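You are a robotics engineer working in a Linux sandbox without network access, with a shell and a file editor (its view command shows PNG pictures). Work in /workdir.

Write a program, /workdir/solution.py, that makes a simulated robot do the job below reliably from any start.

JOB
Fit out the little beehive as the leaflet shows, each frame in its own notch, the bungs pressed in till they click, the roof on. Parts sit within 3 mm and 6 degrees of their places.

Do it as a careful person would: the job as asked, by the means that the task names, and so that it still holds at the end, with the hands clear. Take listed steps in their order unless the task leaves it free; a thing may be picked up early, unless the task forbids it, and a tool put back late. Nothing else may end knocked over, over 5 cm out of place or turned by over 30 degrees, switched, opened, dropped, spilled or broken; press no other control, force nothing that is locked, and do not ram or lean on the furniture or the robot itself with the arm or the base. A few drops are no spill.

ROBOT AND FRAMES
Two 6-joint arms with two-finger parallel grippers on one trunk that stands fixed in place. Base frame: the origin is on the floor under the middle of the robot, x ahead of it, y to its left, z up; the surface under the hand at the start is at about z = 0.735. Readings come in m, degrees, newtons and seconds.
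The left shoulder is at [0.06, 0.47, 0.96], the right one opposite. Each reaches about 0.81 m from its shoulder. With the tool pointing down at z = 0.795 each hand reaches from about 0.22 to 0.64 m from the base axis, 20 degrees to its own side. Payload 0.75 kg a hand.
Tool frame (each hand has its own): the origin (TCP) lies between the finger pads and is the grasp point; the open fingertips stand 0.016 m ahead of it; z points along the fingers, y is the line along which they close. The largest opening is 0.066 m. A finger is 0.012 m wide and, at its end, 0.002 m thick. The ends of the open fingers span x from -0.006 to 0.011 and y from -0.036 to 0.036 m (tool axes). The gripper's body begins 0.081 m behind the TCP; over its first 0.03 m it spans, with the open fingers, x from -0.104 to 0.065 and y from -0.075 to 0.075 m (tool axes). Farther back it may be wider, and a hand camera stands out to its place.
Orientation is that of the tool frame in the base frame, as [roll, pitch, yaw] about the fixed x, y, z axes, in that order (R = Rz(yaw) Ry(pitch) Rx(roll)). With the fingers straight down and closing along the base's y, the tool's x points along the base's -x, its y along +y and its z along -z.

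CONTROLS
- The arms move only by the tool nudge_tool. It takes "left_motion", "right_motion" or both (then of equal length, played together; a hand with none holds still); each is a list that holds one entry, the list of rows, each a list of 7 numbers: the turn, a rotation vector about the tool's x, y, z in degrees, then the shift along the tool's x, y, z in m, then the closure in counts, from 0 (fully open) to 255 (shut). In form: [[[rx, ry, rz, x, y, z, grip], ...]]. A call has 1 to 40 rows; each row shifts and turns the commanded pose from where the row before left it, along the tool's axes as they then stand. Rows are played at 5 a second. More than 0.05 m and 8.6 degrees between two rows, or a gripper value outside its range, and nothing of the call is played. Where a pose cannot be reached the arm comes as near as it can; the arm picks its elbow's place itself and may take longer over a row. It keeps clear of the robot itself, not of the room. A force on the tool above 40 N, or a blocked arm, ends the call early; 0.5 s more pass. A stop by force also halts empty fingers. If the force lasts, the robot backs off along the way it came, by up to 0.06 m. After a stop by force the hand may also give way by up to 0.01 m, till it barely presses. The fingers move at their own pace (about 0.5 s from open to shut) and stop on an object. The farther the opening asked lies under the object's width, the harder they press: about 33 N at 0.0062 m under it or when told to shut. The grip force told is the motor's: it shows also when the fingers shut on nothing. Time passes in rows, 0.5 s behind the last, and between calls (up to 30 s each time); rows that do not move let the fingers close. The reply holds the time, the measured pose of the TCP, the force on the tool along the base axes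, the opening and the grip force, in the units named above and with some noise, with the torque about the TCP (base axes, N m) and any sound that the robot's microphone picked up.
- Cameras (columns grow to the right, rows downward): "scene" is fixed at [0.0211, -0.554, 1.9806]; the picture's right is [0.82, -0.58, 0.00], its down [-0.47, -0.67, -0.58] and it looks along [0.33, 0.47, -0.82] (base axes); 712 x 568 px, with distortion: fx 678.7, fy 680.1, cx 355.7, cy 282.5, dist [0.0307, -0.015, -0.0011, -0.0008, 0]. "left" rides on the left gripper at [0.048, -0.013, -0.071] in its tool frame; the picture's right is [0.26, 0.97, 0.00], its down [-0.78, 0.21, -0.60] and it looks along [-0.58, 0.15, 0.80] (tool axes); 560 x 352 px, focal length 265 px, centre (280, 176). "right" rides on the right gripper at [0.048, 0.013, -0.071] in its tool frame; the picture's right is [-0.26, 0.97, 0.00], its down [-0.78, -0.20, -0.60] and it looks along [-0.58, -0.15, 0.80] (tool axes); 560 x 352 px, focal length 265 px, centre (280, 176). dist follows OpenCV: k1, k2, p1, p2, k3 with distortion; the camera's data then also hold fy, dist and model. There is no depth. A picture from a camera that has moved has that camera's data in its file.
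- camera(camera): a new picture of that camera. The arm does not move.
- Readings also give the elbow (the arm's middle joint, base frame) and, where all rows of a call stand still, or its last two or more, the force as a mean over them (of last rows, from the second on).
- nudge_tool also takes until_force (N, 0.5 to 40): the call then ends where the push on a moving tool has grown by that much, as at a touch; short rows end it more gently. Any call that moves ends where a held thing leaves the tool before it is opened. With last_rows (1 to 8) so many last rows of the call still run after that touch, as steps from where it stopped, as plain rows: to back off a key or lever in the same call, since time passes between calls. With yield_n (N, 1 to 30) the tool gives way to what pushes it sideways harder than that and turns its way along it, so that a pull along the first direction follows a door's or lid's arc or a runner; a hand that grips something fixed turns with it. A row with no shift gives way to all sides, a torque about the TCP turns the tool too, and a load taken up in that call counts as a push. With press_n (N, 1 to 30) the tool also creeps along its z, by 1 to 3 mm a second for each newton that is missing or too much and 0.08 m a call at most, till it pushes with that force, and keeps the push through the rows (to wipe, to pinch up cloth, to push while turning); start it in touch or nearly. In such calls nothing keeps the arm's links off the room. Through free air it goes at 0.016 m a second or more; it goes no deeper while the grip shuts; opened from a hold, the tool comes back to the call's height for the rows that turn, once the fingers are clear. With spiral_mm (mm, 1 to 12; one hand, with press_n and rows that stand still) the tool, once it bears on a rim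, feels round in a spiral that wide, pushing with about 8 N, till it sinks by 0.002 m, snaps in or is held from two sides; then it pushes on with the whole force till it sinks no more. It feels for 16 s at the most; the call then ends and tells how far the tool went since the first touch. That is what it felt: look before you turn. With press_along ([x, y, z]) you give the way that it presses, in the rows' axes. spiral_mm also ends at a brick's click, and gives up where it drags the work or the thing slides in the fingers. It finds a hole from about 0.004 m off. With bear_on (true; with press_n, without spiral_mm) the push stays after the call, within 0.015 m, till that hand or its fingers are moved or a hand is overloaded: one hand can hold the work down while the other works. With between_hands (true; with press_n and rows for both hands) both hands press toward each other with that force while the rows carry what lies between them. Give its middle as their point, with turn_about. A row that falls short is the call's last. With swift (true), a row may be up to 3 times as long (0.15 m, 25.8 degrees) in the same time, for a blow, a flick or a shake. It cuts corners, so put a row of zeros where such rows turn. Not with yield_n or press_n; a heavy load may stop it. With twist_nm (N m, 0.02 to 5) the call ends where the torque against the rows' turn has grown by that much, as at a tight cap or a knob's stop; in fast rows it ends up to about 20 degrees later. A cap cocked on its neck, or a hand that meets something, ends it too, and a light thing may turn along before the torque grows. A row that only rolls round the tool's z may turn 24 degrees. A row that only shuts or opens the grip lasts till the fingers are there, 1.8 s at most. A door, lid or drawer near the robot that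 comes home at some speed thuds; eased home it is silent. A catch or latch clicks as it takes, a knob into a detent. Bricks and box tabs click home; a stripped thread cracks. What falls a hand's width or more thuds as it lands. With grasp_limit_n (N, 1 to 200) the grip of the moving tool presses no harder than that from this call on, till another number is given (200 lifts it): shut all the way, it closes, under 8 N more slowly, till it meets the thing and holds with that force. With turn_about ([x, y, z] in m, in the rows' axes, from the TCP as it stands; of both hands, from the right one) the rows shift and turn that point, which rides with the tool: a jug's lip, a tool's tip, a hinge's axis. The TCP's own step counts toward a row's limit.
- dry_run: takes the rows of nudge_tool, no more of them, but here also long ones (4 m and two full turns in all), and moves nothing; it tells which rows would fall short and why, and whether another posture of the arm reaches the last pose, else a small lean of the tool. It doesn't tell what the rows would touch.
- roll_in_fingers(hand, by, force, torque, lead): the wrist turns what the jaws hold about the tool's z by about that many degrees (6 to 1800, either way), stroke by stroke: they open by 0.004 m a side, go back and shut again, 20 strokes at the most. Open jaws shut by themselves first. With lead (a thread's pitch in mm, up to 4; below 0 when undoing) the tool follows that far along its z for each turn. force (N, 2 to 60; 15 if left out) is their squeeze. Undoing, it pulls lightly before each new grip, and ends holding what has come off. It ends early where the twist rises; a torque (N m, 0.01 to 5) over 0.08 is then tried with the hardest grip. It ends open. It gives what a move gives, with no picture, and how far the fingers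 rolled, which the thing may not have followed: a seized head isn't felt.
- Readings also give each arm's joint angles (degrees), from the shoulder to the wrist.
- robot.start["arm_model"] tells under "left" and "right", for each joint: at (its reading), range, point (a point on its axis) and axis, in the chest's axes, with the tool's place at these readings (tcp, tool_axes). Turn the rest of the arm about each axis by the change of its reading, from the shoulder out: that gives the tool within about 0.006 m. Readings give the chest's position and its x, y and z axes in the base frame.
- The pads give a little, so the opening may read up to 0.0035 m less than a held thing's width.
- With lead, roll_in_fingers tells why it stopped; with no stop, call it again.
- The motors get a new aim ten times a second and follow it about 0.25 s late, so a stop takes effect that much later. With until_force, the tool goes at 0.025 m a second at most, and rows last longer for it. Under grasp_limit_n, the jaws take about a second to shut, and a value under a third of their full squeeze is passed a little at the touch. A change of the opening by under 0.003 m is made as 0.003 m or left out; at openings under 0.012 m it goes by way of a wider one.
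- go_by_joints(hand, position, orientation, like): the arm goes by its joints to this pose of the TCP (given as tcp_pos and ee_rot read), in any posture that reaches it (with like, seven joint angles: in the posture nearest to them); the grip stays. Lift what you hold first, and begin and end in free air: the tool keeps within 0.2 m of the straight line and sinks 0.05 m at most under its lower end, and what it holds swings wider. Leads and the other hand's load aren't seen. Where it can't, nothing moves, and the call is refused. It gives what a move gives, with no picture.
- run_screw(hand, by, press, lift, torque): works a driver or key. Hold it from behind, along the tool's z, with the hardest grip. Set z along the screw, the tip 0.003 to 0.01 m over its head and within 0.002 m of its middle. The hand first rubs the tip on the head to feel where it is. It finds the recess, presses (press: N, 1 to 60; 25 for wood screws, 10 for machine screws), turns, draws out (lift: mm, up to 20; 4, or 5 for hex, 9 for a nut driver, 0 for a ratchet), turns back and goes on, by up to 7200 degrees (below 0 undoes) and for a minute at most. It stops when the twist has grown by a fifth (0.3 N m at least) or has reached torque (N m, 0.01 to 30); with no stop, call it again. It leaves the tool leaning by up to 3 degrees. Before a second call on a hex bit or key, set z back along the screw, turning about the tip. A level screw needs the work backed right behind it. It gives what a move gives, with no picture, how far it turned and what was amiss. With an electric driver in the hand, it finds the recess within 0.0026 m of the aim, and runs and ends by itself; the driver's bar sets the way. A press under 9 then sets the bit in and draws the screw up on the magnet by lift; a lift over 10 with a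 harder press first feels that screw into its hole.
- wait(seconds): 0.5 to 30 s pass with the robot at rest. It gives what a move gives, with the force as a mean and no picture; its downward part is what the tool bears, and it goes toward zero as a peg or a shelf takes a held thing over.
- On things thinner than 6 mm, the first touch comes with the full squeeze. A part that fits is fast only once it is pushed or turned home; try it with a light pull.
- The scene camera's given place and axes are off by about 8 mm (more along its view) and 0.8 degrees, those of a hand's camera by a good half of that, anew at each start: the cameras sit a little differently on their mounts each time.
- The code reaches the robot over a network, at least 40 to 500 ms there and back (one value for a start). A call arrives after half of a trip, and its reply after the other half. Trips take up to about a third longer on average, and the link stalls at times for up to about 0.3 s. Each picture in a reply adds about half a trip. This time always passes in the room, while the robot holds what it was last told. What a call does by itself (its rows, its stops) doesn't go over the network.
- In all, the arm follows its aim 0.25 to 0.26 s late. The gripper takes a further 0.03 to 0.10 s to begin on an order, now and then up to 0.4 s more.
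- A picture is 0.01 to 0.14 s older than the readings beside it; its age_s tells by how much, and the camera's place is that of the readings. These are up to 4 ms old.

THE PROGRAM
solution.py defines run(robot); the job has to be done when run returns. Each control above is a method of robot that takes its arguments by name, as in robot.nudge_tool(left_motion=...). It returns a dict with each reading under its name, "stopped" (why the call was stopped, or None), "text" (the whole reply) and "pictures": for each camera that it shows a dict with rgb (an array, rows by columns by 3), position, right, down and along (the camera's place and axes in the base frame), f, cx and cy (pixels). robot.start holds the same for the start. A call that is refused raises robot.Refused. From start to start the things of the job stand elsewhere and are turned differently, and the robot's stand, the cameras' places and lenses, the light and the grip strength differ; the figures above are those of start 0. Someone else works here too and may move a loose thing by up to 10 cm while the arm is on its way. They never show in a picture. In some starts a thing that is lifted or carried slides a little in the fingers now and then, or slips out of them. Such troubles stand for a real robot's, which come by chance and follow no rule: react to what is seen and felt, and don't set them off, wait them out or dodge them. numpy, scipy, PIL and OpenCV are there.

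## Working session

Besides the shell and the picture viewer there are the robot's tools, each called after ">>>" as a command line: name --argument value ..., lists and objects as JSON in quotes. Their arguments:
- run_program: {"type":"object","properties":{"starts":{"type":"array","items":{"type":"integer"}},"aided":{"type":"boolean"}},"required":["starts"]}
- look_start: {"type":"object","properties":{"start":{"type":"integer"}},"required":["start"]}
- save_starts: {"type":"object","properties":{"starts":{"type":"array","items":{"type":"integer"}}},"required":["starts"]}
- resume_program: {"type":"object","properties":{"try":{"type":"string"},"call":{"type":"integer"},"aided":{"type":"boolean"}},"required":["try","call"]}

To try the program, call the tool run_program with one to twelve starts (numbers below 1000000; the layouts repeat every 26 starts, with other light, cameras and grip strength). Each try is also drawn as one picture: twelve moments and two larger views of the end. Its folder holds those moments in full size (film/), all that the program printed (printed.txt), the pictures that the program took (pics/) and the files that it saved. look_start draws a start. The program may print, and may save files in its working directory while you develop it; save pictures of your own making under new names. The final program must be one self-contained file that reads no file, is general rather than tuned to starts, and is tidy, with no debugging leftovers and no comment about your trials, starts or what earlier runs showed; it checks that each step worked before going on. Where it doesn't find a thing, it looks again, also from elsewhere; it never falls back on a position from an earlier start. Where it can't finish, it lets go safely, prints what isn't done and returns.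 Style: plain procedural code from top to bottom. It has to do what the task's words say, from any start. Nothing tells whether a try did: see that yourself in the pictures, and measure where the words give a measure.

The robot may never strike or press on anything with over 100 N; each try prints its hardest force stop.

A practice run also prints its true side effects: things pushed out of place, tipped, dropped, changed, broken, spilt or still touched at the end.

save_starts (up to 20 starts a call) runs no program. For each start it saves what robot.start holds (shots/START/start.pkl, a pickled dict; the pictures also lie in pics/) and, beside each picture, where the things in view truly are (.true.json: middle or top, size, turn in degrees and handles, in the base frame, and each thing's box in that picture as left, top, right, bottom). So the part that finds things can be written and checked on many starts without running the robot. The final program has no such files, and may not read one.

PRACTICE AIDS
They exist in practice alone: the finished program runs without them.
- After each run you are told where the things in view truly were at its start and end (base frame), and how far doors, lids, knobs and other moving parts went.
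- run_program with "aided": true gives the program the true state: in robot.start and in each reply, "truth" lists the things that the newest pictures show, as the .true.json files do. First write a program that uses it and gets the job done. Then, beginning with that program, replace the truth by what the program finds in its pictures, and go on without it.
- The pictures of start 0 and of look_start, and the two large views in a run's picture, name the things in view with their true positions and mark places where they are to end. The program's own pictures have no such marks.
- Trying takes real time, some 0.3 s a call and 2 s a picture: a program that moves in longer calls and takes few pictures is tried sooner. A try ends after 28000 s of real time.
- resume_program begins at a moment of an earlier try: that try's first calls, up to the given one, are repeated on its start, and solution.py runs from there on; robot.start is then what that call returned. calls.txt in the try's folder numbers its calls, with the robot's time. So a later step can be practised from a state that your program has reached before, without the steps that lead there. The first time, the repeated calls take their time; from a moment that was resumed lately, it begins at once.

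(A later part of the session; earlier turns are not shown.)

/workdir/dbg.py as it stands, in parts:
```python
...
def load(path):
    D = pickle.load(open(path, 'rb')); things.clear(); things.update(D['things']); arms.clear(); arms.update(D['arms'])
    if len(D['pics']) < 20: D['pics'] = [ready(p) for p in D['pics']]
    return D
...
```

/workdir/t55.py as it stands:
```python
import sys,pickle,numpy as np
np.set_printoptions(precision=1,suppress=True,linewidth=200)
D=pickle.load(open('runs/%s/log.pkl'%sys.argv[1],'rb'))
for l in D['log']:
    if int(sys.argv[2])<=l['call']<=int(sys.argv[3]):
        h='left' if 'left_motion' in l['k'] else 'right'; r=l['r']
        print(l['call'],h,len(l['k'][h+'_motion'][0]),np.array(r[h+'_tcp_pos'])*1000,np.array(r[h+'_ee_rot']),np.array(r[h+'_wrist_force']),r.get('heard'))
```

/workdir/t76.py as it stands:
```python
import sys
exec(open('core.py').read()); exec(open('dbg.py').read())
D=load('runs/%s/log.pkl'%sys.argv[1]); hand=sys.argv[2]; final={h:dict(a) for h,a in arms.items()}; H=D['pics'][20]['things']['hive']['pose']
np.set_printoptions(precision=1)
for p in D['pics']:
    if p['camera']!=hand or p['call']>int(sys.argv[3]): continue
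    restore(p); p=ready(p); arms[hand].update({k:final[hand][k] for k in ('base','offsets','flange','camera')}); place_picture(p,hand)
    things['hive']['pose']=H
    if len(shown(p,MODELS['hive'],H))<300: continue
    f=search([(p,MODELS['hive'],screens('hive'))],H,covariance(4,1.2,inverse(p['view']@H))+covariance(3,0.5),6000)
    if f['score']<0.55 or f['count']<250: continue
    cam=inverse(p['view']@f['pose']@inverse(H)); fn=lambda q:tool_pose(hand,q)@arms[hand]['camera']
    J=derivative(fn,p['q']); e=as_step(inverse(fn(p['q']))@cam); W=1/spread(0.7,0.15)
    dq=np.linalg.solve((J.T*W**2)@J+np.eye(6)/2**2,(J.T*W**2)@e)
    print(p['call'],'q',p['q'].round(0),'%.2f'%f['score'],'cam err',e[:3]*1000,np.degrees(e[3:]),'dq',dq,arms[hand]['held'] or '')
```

```bash
cd /workdir && sed -i "s/if p\['camera'\]!=hand or p\['call'\]>int(sys.argv\[3\]): continue/if p['camera']!=hand or p['call']>int(sys.argv[3]) or p['q'][2]>float((sys.argv+['180'])[4]) or np.abs(p['q']-last).max()<3: continue\n    last=p['q']/; s/^np.set_printoptions(precision=1)/np.set_printoptions(precision=1); last=0/" t76.py && for s in 45 50 51 68 42 52 54 55 61 58 65; do for h in left right; do python3 t76.py 041_start$s $h 600 37 | sed "s/^/$s $h /" | tr -s ' ' | cut -c1-150; done; done; python3 t55.py 041_start48 17 22; python3 t55.py 041_start48 254 256
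```

```text
45 left 10 q [ 62. 53. 34. -35. 87. -2.] 0.70 cam err [-0.1 0.2 0.3] [ 0.1 -0. 0. ] dq [-0. 0.2 -0.4 0. 0.2 -0.1] 
45 left 15 q [ 25. 55. 29. 41. 83. 107.] 0.69 cam err [-0.3 0.1 0.1] [ 0. 0.1 -0. ] dq [-0. 0.1 -0.2 0. 0.1 0.1] 
45 left 239 q [ 58. 55. 35. -46. 65. -113.] 0.71 cam err [0.7 0.5 0.3] [ 0.1 -0.2 -0. ] dq [ 0.1 0.3 -0.5 -0.1 0.3 -0.1] frame 5
45 left 297 q [ 53. 52. 36. -36. 67. -121.] 0.81 cam err [ 0.2 0. -0.1] [-0.1 -0.1 -0.1] dq [ 0. 0.2 -0.3 0.1 0.3 -0.1] frame 4
45 right 31 q [ 67. 58. 34. -48. 77. 157.] 0.78 cam err [-0. 0.4 0.2] [ 0.1 -0.1 0.1] dq [-0. -0.2 0.5 0. -0.2 0.3] 
45 right 493 q [ 33. 51. 33. 35. 66. -108.] 0.83 cam err [0.9 0.5 0.5] [0.1 0. 0.1] dq [ 0.1 -0.2 0.4 -0.1 -0.1 0.1] 
50 left 199 q [ 57. 55. 36. -47. 65. -112.] 0.85 cam err [2.3 1. 0.6] [ 0.1 -0.3 -0.6] dq [ 0.2 1.3 -2.4 0.1 1.5 -0.4] frame 5
50 left 242 q [ 30. 50. 30. -16. 81. -164.] 0.85 cam err [0.7 1.8 0.8] [-0.2 0. -0.5] dq [ 0.2 -0.2 0.5 -0.2 0.2 0.7] 
50 left 255 q [ 52. 52. 37. -34. 67. -123.] 0.87 cam err [1.7 1. 0.3] [ 0.1 -0. -0.6] dq [ 0.2 0.8 -1.5 -0.1 1. 0.3] frame 4
50 right 29 q [21. 60. 28. 54. 88. 89.] 0.83 cam err [-0.2 0.3 0. ] [ 0.1 -0.1 0.2] dq [-0. -0.3 0.6 0.1 -0.2 -0.1] 
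50 right 96 q [ 54. 62. 35. -15. 70. -123.] 0.73 cam err [ 0.5 0.1 -0.9] [ 0. -0.1 0. ] dq [-0. -0.3 0.4 -0. -0.2 0.1] entrance block
50 right 518 q [ 47. 52. 28. 19. 68. 116.] 0.80 cam err [-1.8 3.1 0.3] [-0.1 0.1 -0.3] dq [-0.1 -1.5 2.8 0.2 -1.1 -0.8] 
51 left 11 q [ 72. 60. 32. -60. 95. -37.] 0.82 cam err [ 0.1 -0.5 0. ] [-0.1 -0. 0. ] dq [-0. -0.3 0.5 0.1 -0.2 0.1] 
51 left 18 q [ 17. 56. 28. 47. 83. 144.] 0.87 cam err [-0.2 0.1 -0.1] [-0.1 0.1 -0.1] dq [-0. 0.1 -0.1 -0. 0.1 0.2] 
51 left 176 q [ 58. 55. 36. -50. 63. -107.] 0.90 cam err [1.3 0.9 0.1] [ 0.2 -0.1 -0.2] dq [ 0.2 0.6 -1. -0.1 0.6 -0. ] frame 5
51 left 486 q [ 49. 46. 31. -25. 96. -74.] 0.87 cam err [-1. 1.8 0.5] [0. 0.1 0.1] dq [ 0.2 -0.1 0.2 -0.1 -0.2 0.2] 
51 left 505 q [20. 59. 30. 60. 86. 7.] 0.85 cam err [-1. -1.2 0.7] [0.1 0.2 0.1] dq [ 0.2 0.1 -0.3 -0.2 0.1 0.3] 
51 right 25 q [ 48. 51. 28. -10. 83. -47.] 0.78 cam err [-0.2 0. 0.1] [0. 0. 0.] dq [-0. 0.1 -0.2 0. 0.1 -0. ] 
51 right 55 q [ 17. 48. 32. 12. 71. 126.] 0.83 cam err [-1. -1.5 -1.9] [-0.6 0.3 -0.2] dq [ 0.3 0.7 -1.8 -0.7 1.3 0.4] 
68 left 10 q [ 62. 57. 26. -35. 91. -4.] 0.79 cam err [ 0.4 -0.6 0.1] [-0.1 -0.1 -0. ] dq [-0.1 -0.3 0.7 0.1 -0.4 0.1] 
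68 left 13 q [ 26. 59. 23. 40. 84. 109.] 0.89 cam err [-0.2 0.1 -0.2] [ 0. 0.1 -0. ] dq [-0. 0. -0.1 0.1 0.1 0.1] 
68 left 241 q [ 53. 52. 35. -31. 69. -120.] 0.91 cam err [-0.3 -0.2 -0.1] [-0. -0. 0.3] dq [-0.1 -0.3 0.5 0. -0.4 -0.2] frame 4
68 left 487 q [ 46. 47. 35. -24. 88. -58.] 0.84 cam err [ 0.5 -0.4 -0. ] [-0.1 -0.1 0.3] dq [-0. -0.1 0.2 0. -0.2 -0.3] 
68 right 21 q [ 56. 56. 26. -28. 83. -107.] 0.85 cam err [0.1 0. 0. ] [ 0. -0. 0.] dq [ 0. -0. 0.1 -0. -0. 0. ] 
68 right 182 q [17. 61. 36. 65. 91. 26.] 0.84 cam err [ 0.1 -1.2 0.3] [-0.3 0.1 0.1] dq [ 0.1 -0.5 0.8 -0.1 -0.5 -0.2] 
68 right 225 q [32. 54. 25. 25. 97. 55.] 0.83 cam err [-0.2 -0.8 -0. ] [-0.2 0.1 0.3] dq [ 0.1 -0.6 1.2 -0.1 -0.8 -0. ] 
68 right 422 q [ 61. 60. 32. -55. 61. -109.] 0.83 cam err [-0.9 -0.2 0.4] [0. 0.2 0.3] dq [ 0.1 0.7 -1.4 0.2 0.8 -0.4] 
68 right 441 q [ 33. 52. 35. 36. 66. -114.] 0.85 cam err [-0.3 -0.1 0.4] [ 0.1 -0.1 0.1] dq [ 0. 0.2 -0.3 -0.2 0. 0.3] 
42 left 10 q [ 62. 53. 34. -34. 88. -2.] 0.75 cam err [ 0.2 -0. -0.2] [-0. -0.1 -0. ] dq [-0. -0.1 0.2 0.1 -0.1 0. ] 
42 left 15 q [ 25. 56. 28. 41. 83. 107.] 0.74 cam err [0.2 0.2 0.1] [ 0. -0. -0.] dq [-0. -0.1 0.3 0. -0.1 -0.1] 
42 left 153 q [ 58. 55. 37. -50. 63. -106.] 0.77 cam err [ 0.2 -0.1 0.1] [-0.1 -0.1 -0.1] dq [ 0. 0.1 -0.3 0.1 0.2 -0.2] frame 5
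42 right 24 q [ 32. 50. 36. 21. 77. -100.] 0.74 cam err [ 0.4 -0.2 0.3] [ 0. -0.1 0. ] dq [ 0. -0.1 0.3 -0. -0.2 -0. ] 
42 right 31 q [ 67. 60. 31. -47. 78. 156.] 0.68 cam err [0.1 0.2 0.1] [ 0. -0.1 0. ] dq [-0. -0.1 0.2 0.1 -0.1 0.1] 
42 right 597 q [ 50. 54. 27. -27. 89. -91.] 0.81 cam err [ 1.3 0.8 -0.1] [ 0.1 -0. 0.1] dq [ 0.1 -0.4 0.7 -0.1 -0.2 0.4] 
52 left 16 q [ 25. 55. 26. 22. 90. 141.] 0.77 cam err [-0. -0.2 0.2] [-0.3 -0.1 0.1] dq [ 0. 0.3 -0.6 -0.1 0.5 -0. ] 
52 left 536 q [ 37. 48. 34. -5. 104. -33.] 0.71 cam err [-0.3 -0. 0.1] [-0. -0.1 0.3] dq [ 0.1 -0.1 0.3 -0. -0.2 -0.3] 
52 right 27 q [ 39. 52. 37. 27. 66. -13.] 0.69 cam err [ 0.1 0.2 -0.2] [-0. -0. -0.1] dq [ 0. -0. 0. -0.1 -0. -0. ] 
52 right 29 q [ 66. 58. 25. -36. 78. -3.] 0.64 cam err [ 0.3 -0.8 -0.1] [-0.2 -0.1 -0. ] dq [ 0. -0.4 1. -0.2 -0.5 0.4] 
52 right 34 q [ 28. 56. 36. 52. 63. 145.] 0.76 cam err [0.7 0.3 0.4] [ 0.1 -0.2 0.1] dq [-0. -0.1 0.3 0.2 -0.2 -0. ] 
52 right 573 q [ 31. 50. 28. 28. 79. -98.] 0.74 cam err [ 1.6 -0.4 -0.5] [-0.1 -0. 0.1] dq [-0.1 -0.7 1.4 0.2 -0.5 -0.2] 
54 left 193 q [ 37. 55. 28. -17. 85. -165.] 0.77 cam err [0.2 0.4 0.2] [-0.1 -0.1 0.1] dq [ 0. -0. 0. 0. 0.1 -0.1] 
54 right 28 q [20. 58. 33. 54. 88. 87.] 0.81 cam err [-0.2 0.1 0.4] [0.1 0. 0.1] dq [-0. -0.2 0.5 0.1 -0.3 -0.2] 
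54 right 150 q [ 18. 49. 36. 48. 96. -31.] 0.79 cam err [0.6 0.4 0.5] [ 0.1 -0.1 -0.1] dq [ 0.1 0.2 -0.4 -0.1 0.2 0.2] 
54 right 586 q [ 47. 58. 25. -8. 97. -80.] 0.79 cam err [ 1.4 -1.5 -0.2] [-0. 0. -0.2] dq [-0.1 -1.2 2.4 -0. -1.2 -0. ] 
55 left 10 q [30. 55. 29. 39. 82. 72.] 0.79 cam err [0.5 0.2 0.2] [-0. -0. -0.] dq [-0. -0.2 0.5 0. -0.2 -0.2] 
55 left 14 q [ 23. 51. 36. 46. 76. 146.] 0.83 cam err [-0.5 -0.2 0.3] [-0. 0.1 -0. ] dq [-0. 0.1 -0.2 0.1 0.1 0. ] 
55 left 377 q [ 56. 55. 37. -51. 63. -110.] 0.83 cam err [-0.2 0.5 0.2] [-0. -0.1 -0. ] dq [ 0. -0. 0.1 -0. 0. 0.1] frame 3
55 right 20 q [ 75. 59. 35. -62. 88. -151.] 0.73 cam err [ 0.1 0.2 -0. ] [0. 0. 0.1] dq [ 0. 0. 0. -0. 0.1 0.1] 
61 left 10 q [ 67. 60. 31. -47. 91. -12.] 0.72 cam err [0.1 0.1 0.1] [ 0.1 -0.1 0. ] dq [-0. 0.1 -0.2 0. 0.1 -0.1] 
61 left 14 q [ 62. 57. 29. -33. 83. 140.] 0.69 cam err [-0.3 -0.3 -0. ] [-0.1 0. -0. ] dq [-0. 0.3 -0.5 -0. 0.3 -0.1] 
61 left 288 q [ 50. 50. 37. -26. 71. -128.] 0.84 cam err [-0. -0. -0.2] [-0.1 0. 0.1] dq [-0. -0.1 0. 0.1 -0. -0.1] frame 3
61 right 34 q [ 69. 57. 37. -48. 78. 160.] 0.68 cam err [ 0.3 -0.6 -0.2] [-0.2 -0. -0. ] dq [ 0. 0.4 -0.7 0.1 0.4 -0.3] 
58 left 10 q [ 77. 59. 36. -59. 98. -34.] 0.69 cam err [-0.2 -0.1 -0.4] [-0.1 0. 0. ] dq [ 0. -0.2 0.4 0. -0.1 0.1] 
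58 left 12 q [ 68. 59. 32. -47. 90. -11.] 0.69 cam err [-0.1 0.2 0.1] [0.1 0. 0. ] dq [ 0. 0.2 -0.3 -0.1 0.2 -0.1] 
58 left 170 q [ 58. 57. 33. -50. 65. -113.] 0.84 cam err [-0. 0.1 0.2] [0. 0. 0.] dq [ 0. -0. 0.1 -0. -0.1 0.1] frame 5
58 left 229 q [ 53. 53. 35. -38. 67. -121.] 0.86 cam err [-0.2 0.2 0.3] [-0.1 0. 0. ] dq [ 0. -0.1 0.2 0. -0.1 0.1] frame 4
58 right 29 q [21. 62. 24. 54. 89. 92.] 0.78 cam err [0. 0.4 0.7] [0.2 0. 0.1] dq [-0. -0.3 0.7 0.1 -0.4 -0.3] 
58 right 230 q [ 23. 54. 30. 40. 82. -119.] 0.80 cam err [ 0.9 -1. 0.4] [-0.1 -0.1 -0. ] dq [-0. -0.3 0.9 0.2 -0.5 -0.4] 
58 right 420 q [ 42. 49. 33. 23. 74. 107.] 0.83 cam err [-0.6 -0. 0.2] [-0. 0. 0.1] dq [ 0.1 -0.3 0.6 -0.1 -0.3 0. ] 
65 left 15 q [33. 54. 31. 38. 79. 74.] 0.80 cam err [0.8 0.1 0.2] [ 0.1 -0.2 -0. ] dq [-0. -0.4 0.9 0.1 -0.5 -0.4] 
65 left 122 q [ 41. 50. 29. 15. 95. -83.] 0.84 cam err [ 0.1 -0.6 0.2] [-0.1 0. 0.1] dq [-0. -0.1 0.3 0.1 -0.3 -0.1] 
65 left 342 q [35. 50. 34. 34. 85. 36.] 0.82 cam err [ 0.7 -0.3 0.2] [-0.1 -0.1 0. ] dq [-0. -0.3 0.7 -0. -0.4 -0.3] 
65 left 468 q [ 29. 44. 35. -18. 100. -82.] 0.85 cam err [-0. -0.8 -0.3] [-0. -0.1 -0. ] dq [-0.1 -0.1 0.1 0.1 0. -0.1] 
65 right 21 q [ 20. 55. 33. 36. 90. -150.] 0.82 cam err [ 0.3 -0.3 0.2] [-0.1 -0. 0. ] dq [-0. 0. 0.1 0.1 0. -0.1] 
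65 right 23 q [ 63. 59. 31. -45. 95. -92.] 0.81 cam err [-0.3 0.2 0. ] [0.1 0. 0. ] dq [ 0. 0.2 -0.4 -0.1 0.2 -0.1] 
65 right 62 q [ 47. 58. 24. 4. 41. 164.] 0.87 cam err [ 0.4 0.2 -0.2] [ 0.1 -0.1 0. ] dq [-0. -0.2 0.3 0.2 -0.2 -0.1] 
17 left 36 [ 180.2  676.3 1070.4] [-179.9    2.7 -120.2] [ 2.9  0.2 -5.4] None
18 right 40 [ 609.1 -257.   995.2] [-168.8   19.1  -81.7] [-16.9  -4.3  -5.1] None
19 right 10 [558.6 -77.3 938.9] [-160.7   18.3  -46.5] [-15.3  -8.5  -2.4] None
21 right 23 [418.2   4.1 924.8] [-129.7  -24.5  -82.7] [1.8 3.9 3.6] None
254 left 21 [536.1   3.8 964.6] [-175.8  -47.6   -4.8] [-11.2  15.9  -1.6] None
255 right 38 [ 560.6 -119.   986.5] [ 151.6   31.9 -124.1] [-7.1 -3.1 -0.4] None
```

```bash
cd /workdir && python3 - <<'EOF'
import pickle,numpy as np
np.set_printoptions(precision=1,suppress=True,linewidth=200)
D=pickle.load(open('runs/041_start48/log.pkl','rb'))
for l in D['log']:
    if l['call'] in (18,19,21,23,24,26,255,258,259,301,302,303,304,305,321,322,325,326,382,383,384,386,387):
        q,c=l['before']['right']; r=l['r']
        print(l['call'],'before q',q,'q-c',q-c,'| after',np.array(r['right_joint angles']),np.array(r['right_wrist_force']),np.array(r['right_torque'])*10,np.array(r['right_elbow'])*1000,[k for k in l['k']])
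EOF
ls runs/041_start48/film
```

```text
18 before q [-59.5 -25.  111.8  -0.2  90.    0.4] q-c [ 0.1  1.2 -0.2 -0.2  0.3  0.2] | after [ 15.5  40.9   0.   42.9  17.2  82.5 -81.1] [-16.9  -4.3  -5.1] [-0.4 -0.9 -0.4] [ 293.1 -405.  1147.9] ['right_motion']
19 before q [ 15.5  40.8  42.9  17.2  82.5 -81.1] q-c [-0.2  0.2  1.2 -0.3 -0.1  0.3] | after [ 31.8  55.1   0.   28.2  21.2  81.  -99.1] [-15.3  -8.5  -2.4] [-0.2  1.2  0. ] [ 298.  -322.2 1083. ] ['right_motion']
21 before q [ 31.8  55.1  28.2  21.1  81.1 -99. ] q-c [-0.1  0.3  1.  -0.2  0.3  0.2] | after [ 68.6  46.    0.   60.4 -57.1  72.8 -22.5] [1.8 3.9 3.6] [-1.   0.5 -2.4] [ 154.  -231.1 1126. ] ['right_motion']
23 before q [ 68.6  46.   60.4 -57.1  72.8 -22.5] q-c [-0.1  0.4 -0.1  0.1  0.2 -0.1] | after [ 34.9  27.2   0.   92.7  52.5  56.5 -12.3] [ 9.2  6.1 -1.2] [-0.8  1.7  2.4] [ 215.9 -361.1 1199.1] ['right_motion']
24 before q [ 34.9  27.2  92.8  52.5  56.5 -12.2] q-c [ 0.1  2.2 -0.2 -0.6  0.3 -0.3] | after [ 21.7  21.2   0.  109.6  95.   46.7  -3. ] [ 8.7  3.  -4. ] [1.1 0.4 2.5] [ 212.1 -408.9 1218. ] ['right_motion']
26 before q [ 21.7  21.2 109.6  95.   46.7  -3. ] q-c [ 0.1  2.2 -0.2 -0.2  0.2 -0.1] | after [19.6 41.7  0.  55.  52.  77.2 41.2] [-15.1  -5.2  -2.6] [ 1.5 -1.3 -2.1] [ 290.1 -387.9 1144. ] ['right_motion']
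255 before q [-60.  -25.2 111.7   0.1  90.   -0.3] q-c [ 0.1  1.2 -0.3 -0.1 -0.  -0.2] | after [ 22.7  52.6   0.   29.6  40.7  88.5 -39.1] [-7.1 -3.1 -0.4] [-1.4  0.8  0.8] [ 312.9 -363.9 1095. ] ['right_motion']
258 before q [ 22.8  52.6  29.6  40.7  88.5 -39.1] q-c [-0.1  0.5  0.5 -0.2  0.4  0.3] | after [ 22.7  52.6   0.   29.6  40.7  88.5 -39.1] [-6.3 -2.7  0.6] [-1.1  0.8  0.7] [ 312.9 -363.9 1095. ] ['left_motion']
259 before q [ 22.7  52.5  29.6  40.7  88.6 -39.1] q-c [-0.1  0.4  0.5 -0.2  0.4  0.3] | after [ 22.7  52.6   0.   29.6  40.7  88.5 -39.1] [-5.8 -1.8 -0.3] [-1.5  1.   0.7] [ 312.9 -363.9 1095. ] ['left_motion']
301 before q [ 22.8  52.6  29.6  40.7  88.5 -39.1] q-c [-0.1  0.5  0.5 -0.2  0.4  0.3] | after [ 22.7  52.6   0.   29.6  40.7  88.5 -39.1] [-5.5 -2.8 -0.4] [-1.4  0.5  0.5] [ 312.9 -363.9 1095. ] ['left_motion']
302 before q [ 22.7  52.5  29.6  40.7  88.5 -39.1] q-c [-0.1  0.4  0.5 -0.2  0.4  0.3] | after [ 22.7  52.6   0.   29.6  40.7  88.5 -39.1] [-6.1 -2.9  0.3] [-1.5  1.2  1. ] [ 312.9 -363.9 1095. ] ['left_motion']
303 before q [ 22.7  52.5  29.6  40.7  88.5 -39.1] q-c [-0.1  0.5  0.5 -0.2  0.4  0.3] | after [ 22.7  52.6   0.   29.6  40.7  88.5 -39.1] [-5.9 -2.5  0. ] [-1.2  0.6  0.5] [ 312.9 -363.9 1095. ] ['left_motion']
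304 before q [ 22.7  52.5  29.6  40.7  88.5 -39.1] q-c [-0.1  0.4  0.5 -0.2  0.4  0.3] | after [ 22.7  52.6   0.   29.6  40.7  88.5 -39.1] [-5.6 -3.4 -0.7] [-0.8  1.   0.9] [ 312.9 -363.9 1095. ] ['left_motion']
305 before q [ 22.7  52.5  29.6  40.7  88.5 -39.1] q-c [-0.1  0.5  0.5 -0.2  0.4  0.3] | after [  50.6   44.5    0.    40.6  -23.5   62.  -131.1] [ 6.2  7.1 -1.1] [-0.8  1.5 -1. ] [ 220.  -274.8 1132. ] ['right_motion']
321 before q [-59.8 -25.  112.4   0.1  89.5   0. ] q-c [ 0.1  1.2 -0.1 -0.1 -0.1 -0.1] | after [-59.8 -25.    0.  112.3   0.1  89.5   0. ] [ 2.9 -5.5  3.2] [0.4 0.4 0.2] [  22.9 -407.2 1256.8] ['left_motion']
322 before q [-59.8 -25.  112.4   0.1  89.5   0. ] q-c [ 0.1  1.2 -0.1 -0.1 -0.1 -0.1] | after [22.9 62.2  0.  31.2 63.8 80.6 21.5] [-18.9  -8.   -0.1] [-1.1  0.2  1.6] [ 330.1 -356.  1047. ] ['right_motion']
325 before q [22.9 62.3 31.2 63.8 80.4 21.6] q-c [-0.1  0.5  0.5 -0.2  0.2 -0. ] | after [22.9 62.5  0.  30.8 63.8 80.6 21.6] [-18.4  -7.6   0.5] [-0.6 -0.3  0.4] [ 329.9 -355.8 1046. ] ['left_motion']
326 before q [22.9 62.4 30.8 63.8 80.6 21.6] q-c [-0.1  0.7  0.2 -0.2  0.4  0.1] | after [22.9 62.5  0.  30.8 63.8 80.6 21.6] [-18.3  -7.7   0.8] [-0.8 -0.7  0.5] [ 329.9 -355.8 1046. ] ['left_motion']
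382 before q [22.9 62.5 30.8 63.9 80.6 21.6] q-c [-0.1  0.7  0.2 -0.2  0.3  0. ] | after [22.9 62.5  0.  30.8 63.9 80.6 21.6] [-16.6  -7.    1.1] [-0.6 -0.3  0.4] [ 329.9 -355.8 1046. ] ['left_motion']
383 before q [22.9 62.4 30.8 63.9 80.6 21.6] q-c [-0.1  0.7  0.2 -0.2  0.3  0. ] | after [22.9 62.5  0.  30.8 63.9 80.6 21.6] [-16.8  -7.9  -0.2] [-0.8 -0.2  0.5] [ 329.9 -355.8 1046. ] ['left_motion']
384 before q [22.9 62.5 30.8 63.9 80.6 21.6] q-c [-0.1  0.7  0.2 -0.2  0.3  0. ] | after [37.6 54.6  0.  31.1 33.  76.1 85.4] [ 0.2  0.  -4. ] [0.8 0.1 0. ] [ 280.8 -299.9 1085. ] ['right_motion']
386 before q [37.6 54.6 31.1 32.9 76.  85.5] q-c [-0.1  3.2 -0.2  0.2  0.4 -0.2] | after [-60.1 -24.4   0.  112.1   0.5  89.5  -0.1] [ 3.7 -5.6  3.7] [-2.1 -1.7  0. ] [  24.9 -409.  1258. ] ['right_motion']
387 before q [-60.1 -24.5 112.2   0.5  89.6  -0.1] q-c [-0.4  1.4  0.2  0.5 -0.4 -0.2] | after [-60.7 -24.8   0.  112.3   0.5  89.7  -0.7] [ 4.8 -5.7  3.5] [-2.4 -1.6 -0.1] [  24.9 -408.1 1257. ] ['right_motion']
00_0s.png
01_48s.png
02_100s.png
03_170s.png
04_286s.png
05_409s.png
06_586s.png
07_818s.png
08_1125s.png
09_1315s.png
10_1540s.png
11_1724s.png
```

View /workdir/runs/041_start48/film.png

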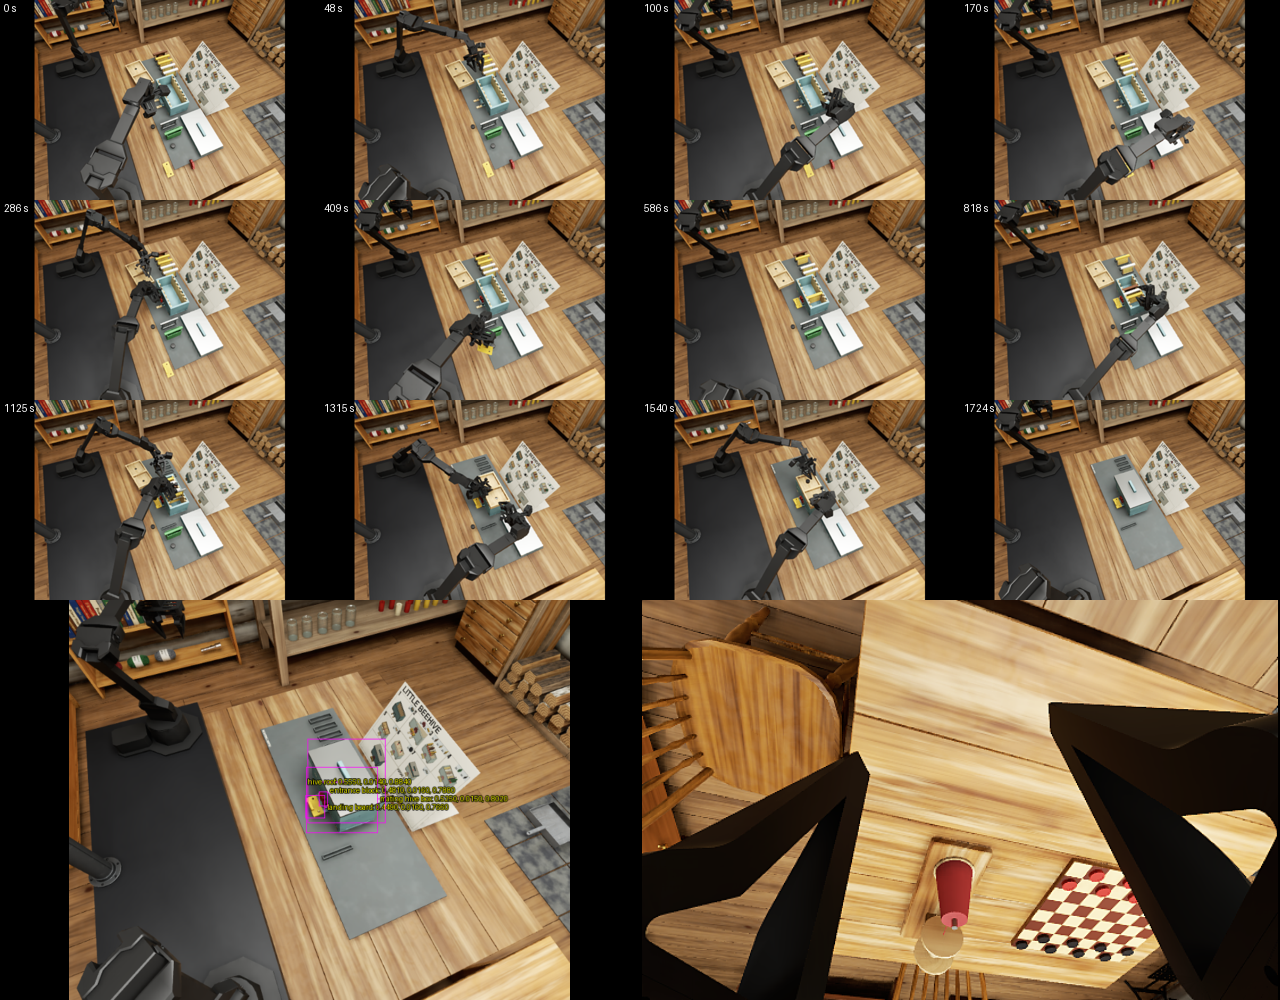

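```bash
cd /workdir && cat mk.sh && wc -l src/*.py && cat dbg.py xr.py && ls runs | tail -5
```

```text
#!/bin/bash
# mk.sh [extra run file]: concatenates src parts
cd /workdir
cat src/[a-y]_*.py > core.py
if [ -n "$1" ]; then cat core.py dbg.py "$@" > solution.py; else cat core.py src/z_run.py > solution.py; fi
python3 -c "import ast;ast.parse(open('solution.py').read())"
   87 src/a_geo.py
  156 src/b_models.py
  167 src/c_vision.py
  169 src/d_arm.py
  134 src/e_space.py
  160 src/f_look.py
  303 src/g_find.py
  223 src/h_plan.py
  319 src/i_move.py
  151 src/j_job.py
 1869 total
# ---- debugging aids (not in the final program)
import pickle, time, os
np.set_printoptions(precision=2, suppress=True, linewidth=220)
LOG = []
def short(v):
    if isinstance(v, dict) and 'score' in v: return 'score %.2f n %d strain %.1f at %s' % (v['score'], v['count'], v['strain'], short(v['pose']))
    if isinstance(v, np.ndarray) and v.shape == (4, 4): return str(np.r_[v[:3, 3] * 1000, Rotation.from_matrix(v[:3, :3]).as_euler('xyz', degrees=True)].round(1))
    if isinstance(v, float): return '%.4g' % v
    return str(v)
CLOCK = {'t': 0, 'calls': 0}
def say(*a):
    with open('notes.txt', 'a') as f: print(*a, file=f)
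def note(*a): say('[%d %.0fs]' % (CLOCK['calls'], CLOCK['t']), *map(short, a))
def draw(picture, items, scale=2, flip=True):
    im = cv2.resize((255 * (picture['rgb'][..., ::-1] / 255.) ** 0.75).astype(np.uint8), None, fx=scale, fy=scale, interpolation=cv2.INTER_CUBIC)
    for k, (M, T) in enumerate(items):
        i = shown(picture, M, T, [it for m, it in enumerate(items) if m != k])
        for u in (project(picture, apply(picture['view'] @ T, M['points'][i])) + 0.5) * scale - 0.5:
            cv2.circle(im, (int(u[0] * 16), int(u[1] * 16)), 9, (255, 0, 255), -1, cv2.LINE_AA, 4)
    return im[::-1, ::-1].copy() if flip and 'q' in picture else im
PICS = []
class Spy:
    def __init__(s, robot): s.robot, s.start, s.Refused = robot, robot.start, robot.Refused
    def __getattr__(s, name):
        def call(**k):
            r = getattr(s.robot, name)(**k); CLOCK['calls'] += 1; CLOCK['t'] = r.get('t', CLOCK['t']); CLOCK['last'] = r
            if name == 'nudge_tool': LOG.append(dict(call=CLOCK['calls'], k=k, r={a: b for a, b in r.items() if a not in ('pictures', 'truth')}, before={h: (a['q'].copy(), a['command'].copy()) for h, a in arms.items()}))
            if r.get('truth'): CLOCK['truth'] = r['truth']
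            if r.get('stopped') or 'short' in r.get('text', ''): note('STOP', r.get('stopped'), [l for l in r['text'].split('\n') if 'short' in l])
            return r
        return call
_photograph = photograph
def photograph(robot, camera):
    p = _photograph(robot, camera); p['camera'] = camera; p['call'] = CLOCK['calls']; p['truth'] = CLOCK['last'].get('truth')
    p['things'] = {k: dict(v) for k, v in things.items()}; p['arms'] = {k: dict(v, **{'open view': None}) for k, v in arms.items()}; p['tag'] = CLOCK.get('tag')
    PICS.append({k: v for k, v in p.items() if k not in ('light', 'hidden', 'hsv')}); return p
def dump():
    pickle.dump(dict(pics=[{k: v for k, v in p.items() if isinstance(k, str) and k not in ('light', 'hidden', 'hsv')} for p in PICS], things=things, arms={k: dict(v, **{'open view': None}) for k, v in arms.items()}, log=LOG), open('log.pkl', 'wb'))
def load(path):
    D = pickle.load(open(path, 'rb')); things.clear(); things.update(D['things']); arms.clear(); arms.update(D['arms'])
    if len(D['pics']) < 20: D['pics'] = [ready(p) for p in D['pics']]
    return D
def ready(p):
    p = dict(develop(p), view=p['view']); a = p['arms']
    if 'q' in p:
        p['hidden'] = mask_of(p, finger_solids(p['width']), inverse(a[p['camera']]['camera'] @ p['view']))
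    keep = dict(arms); arms.update(a)
    for h in HANDS:
        if h != p['camera'] and (a[h]['held'] or p['camera'] == 'scene'): p['hidden'] |= mask_of(p, finger_solids(a[h]['width']) + HAND_BODY, tool_pose(h))
    arms.update(keep)
    return p
def restore(p):
    things.clear(); things.update({k: dict(v) for k, v in p['things'].items()}); arms.clear(); arms.update({k: dict(v) for k, v in p['arms'].items()})
TRACE = []
def trace():
    say('   lower', ' | '.join('%.1f %.1f %.1f r%.1f o%.0f f%.0f' % tuple(t) for t in (TRACE if len(TRACE) < 9 else TRACE[:2] + TRACE[-6:])), '(%d)' % len(TRACE)); TRACE.clear()
def checkpoint():
    slim = {h: dict(a, **{'open view': {k: v for k, v in a['open view'].items() if k in ('f', 'cx', 'cy', 'hidden', 'rgb')}}) for h, a in arms.items()}
    pickle.dump(dict(things=things, arms=slim, scene=scene), open('ck%d.pkl' % CLOCK['calls'], 'wb')); note('CHECKPOINT')
def resume(path):
    D = pickle.load(open(path, 'rb')); things.update(D['things']); arms.update(D['arms']); scene.update(D['scene']); CLOCK['calls'] = int(path.split('ck')[-1][:-4])
def homes(): return sum(leaflet(), [])
_run = run
def run(robot):
    try: _run(Spy(robot))
    finally: dump()
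041_start55
041_start58
041_start61
041_start65
041_start68
```

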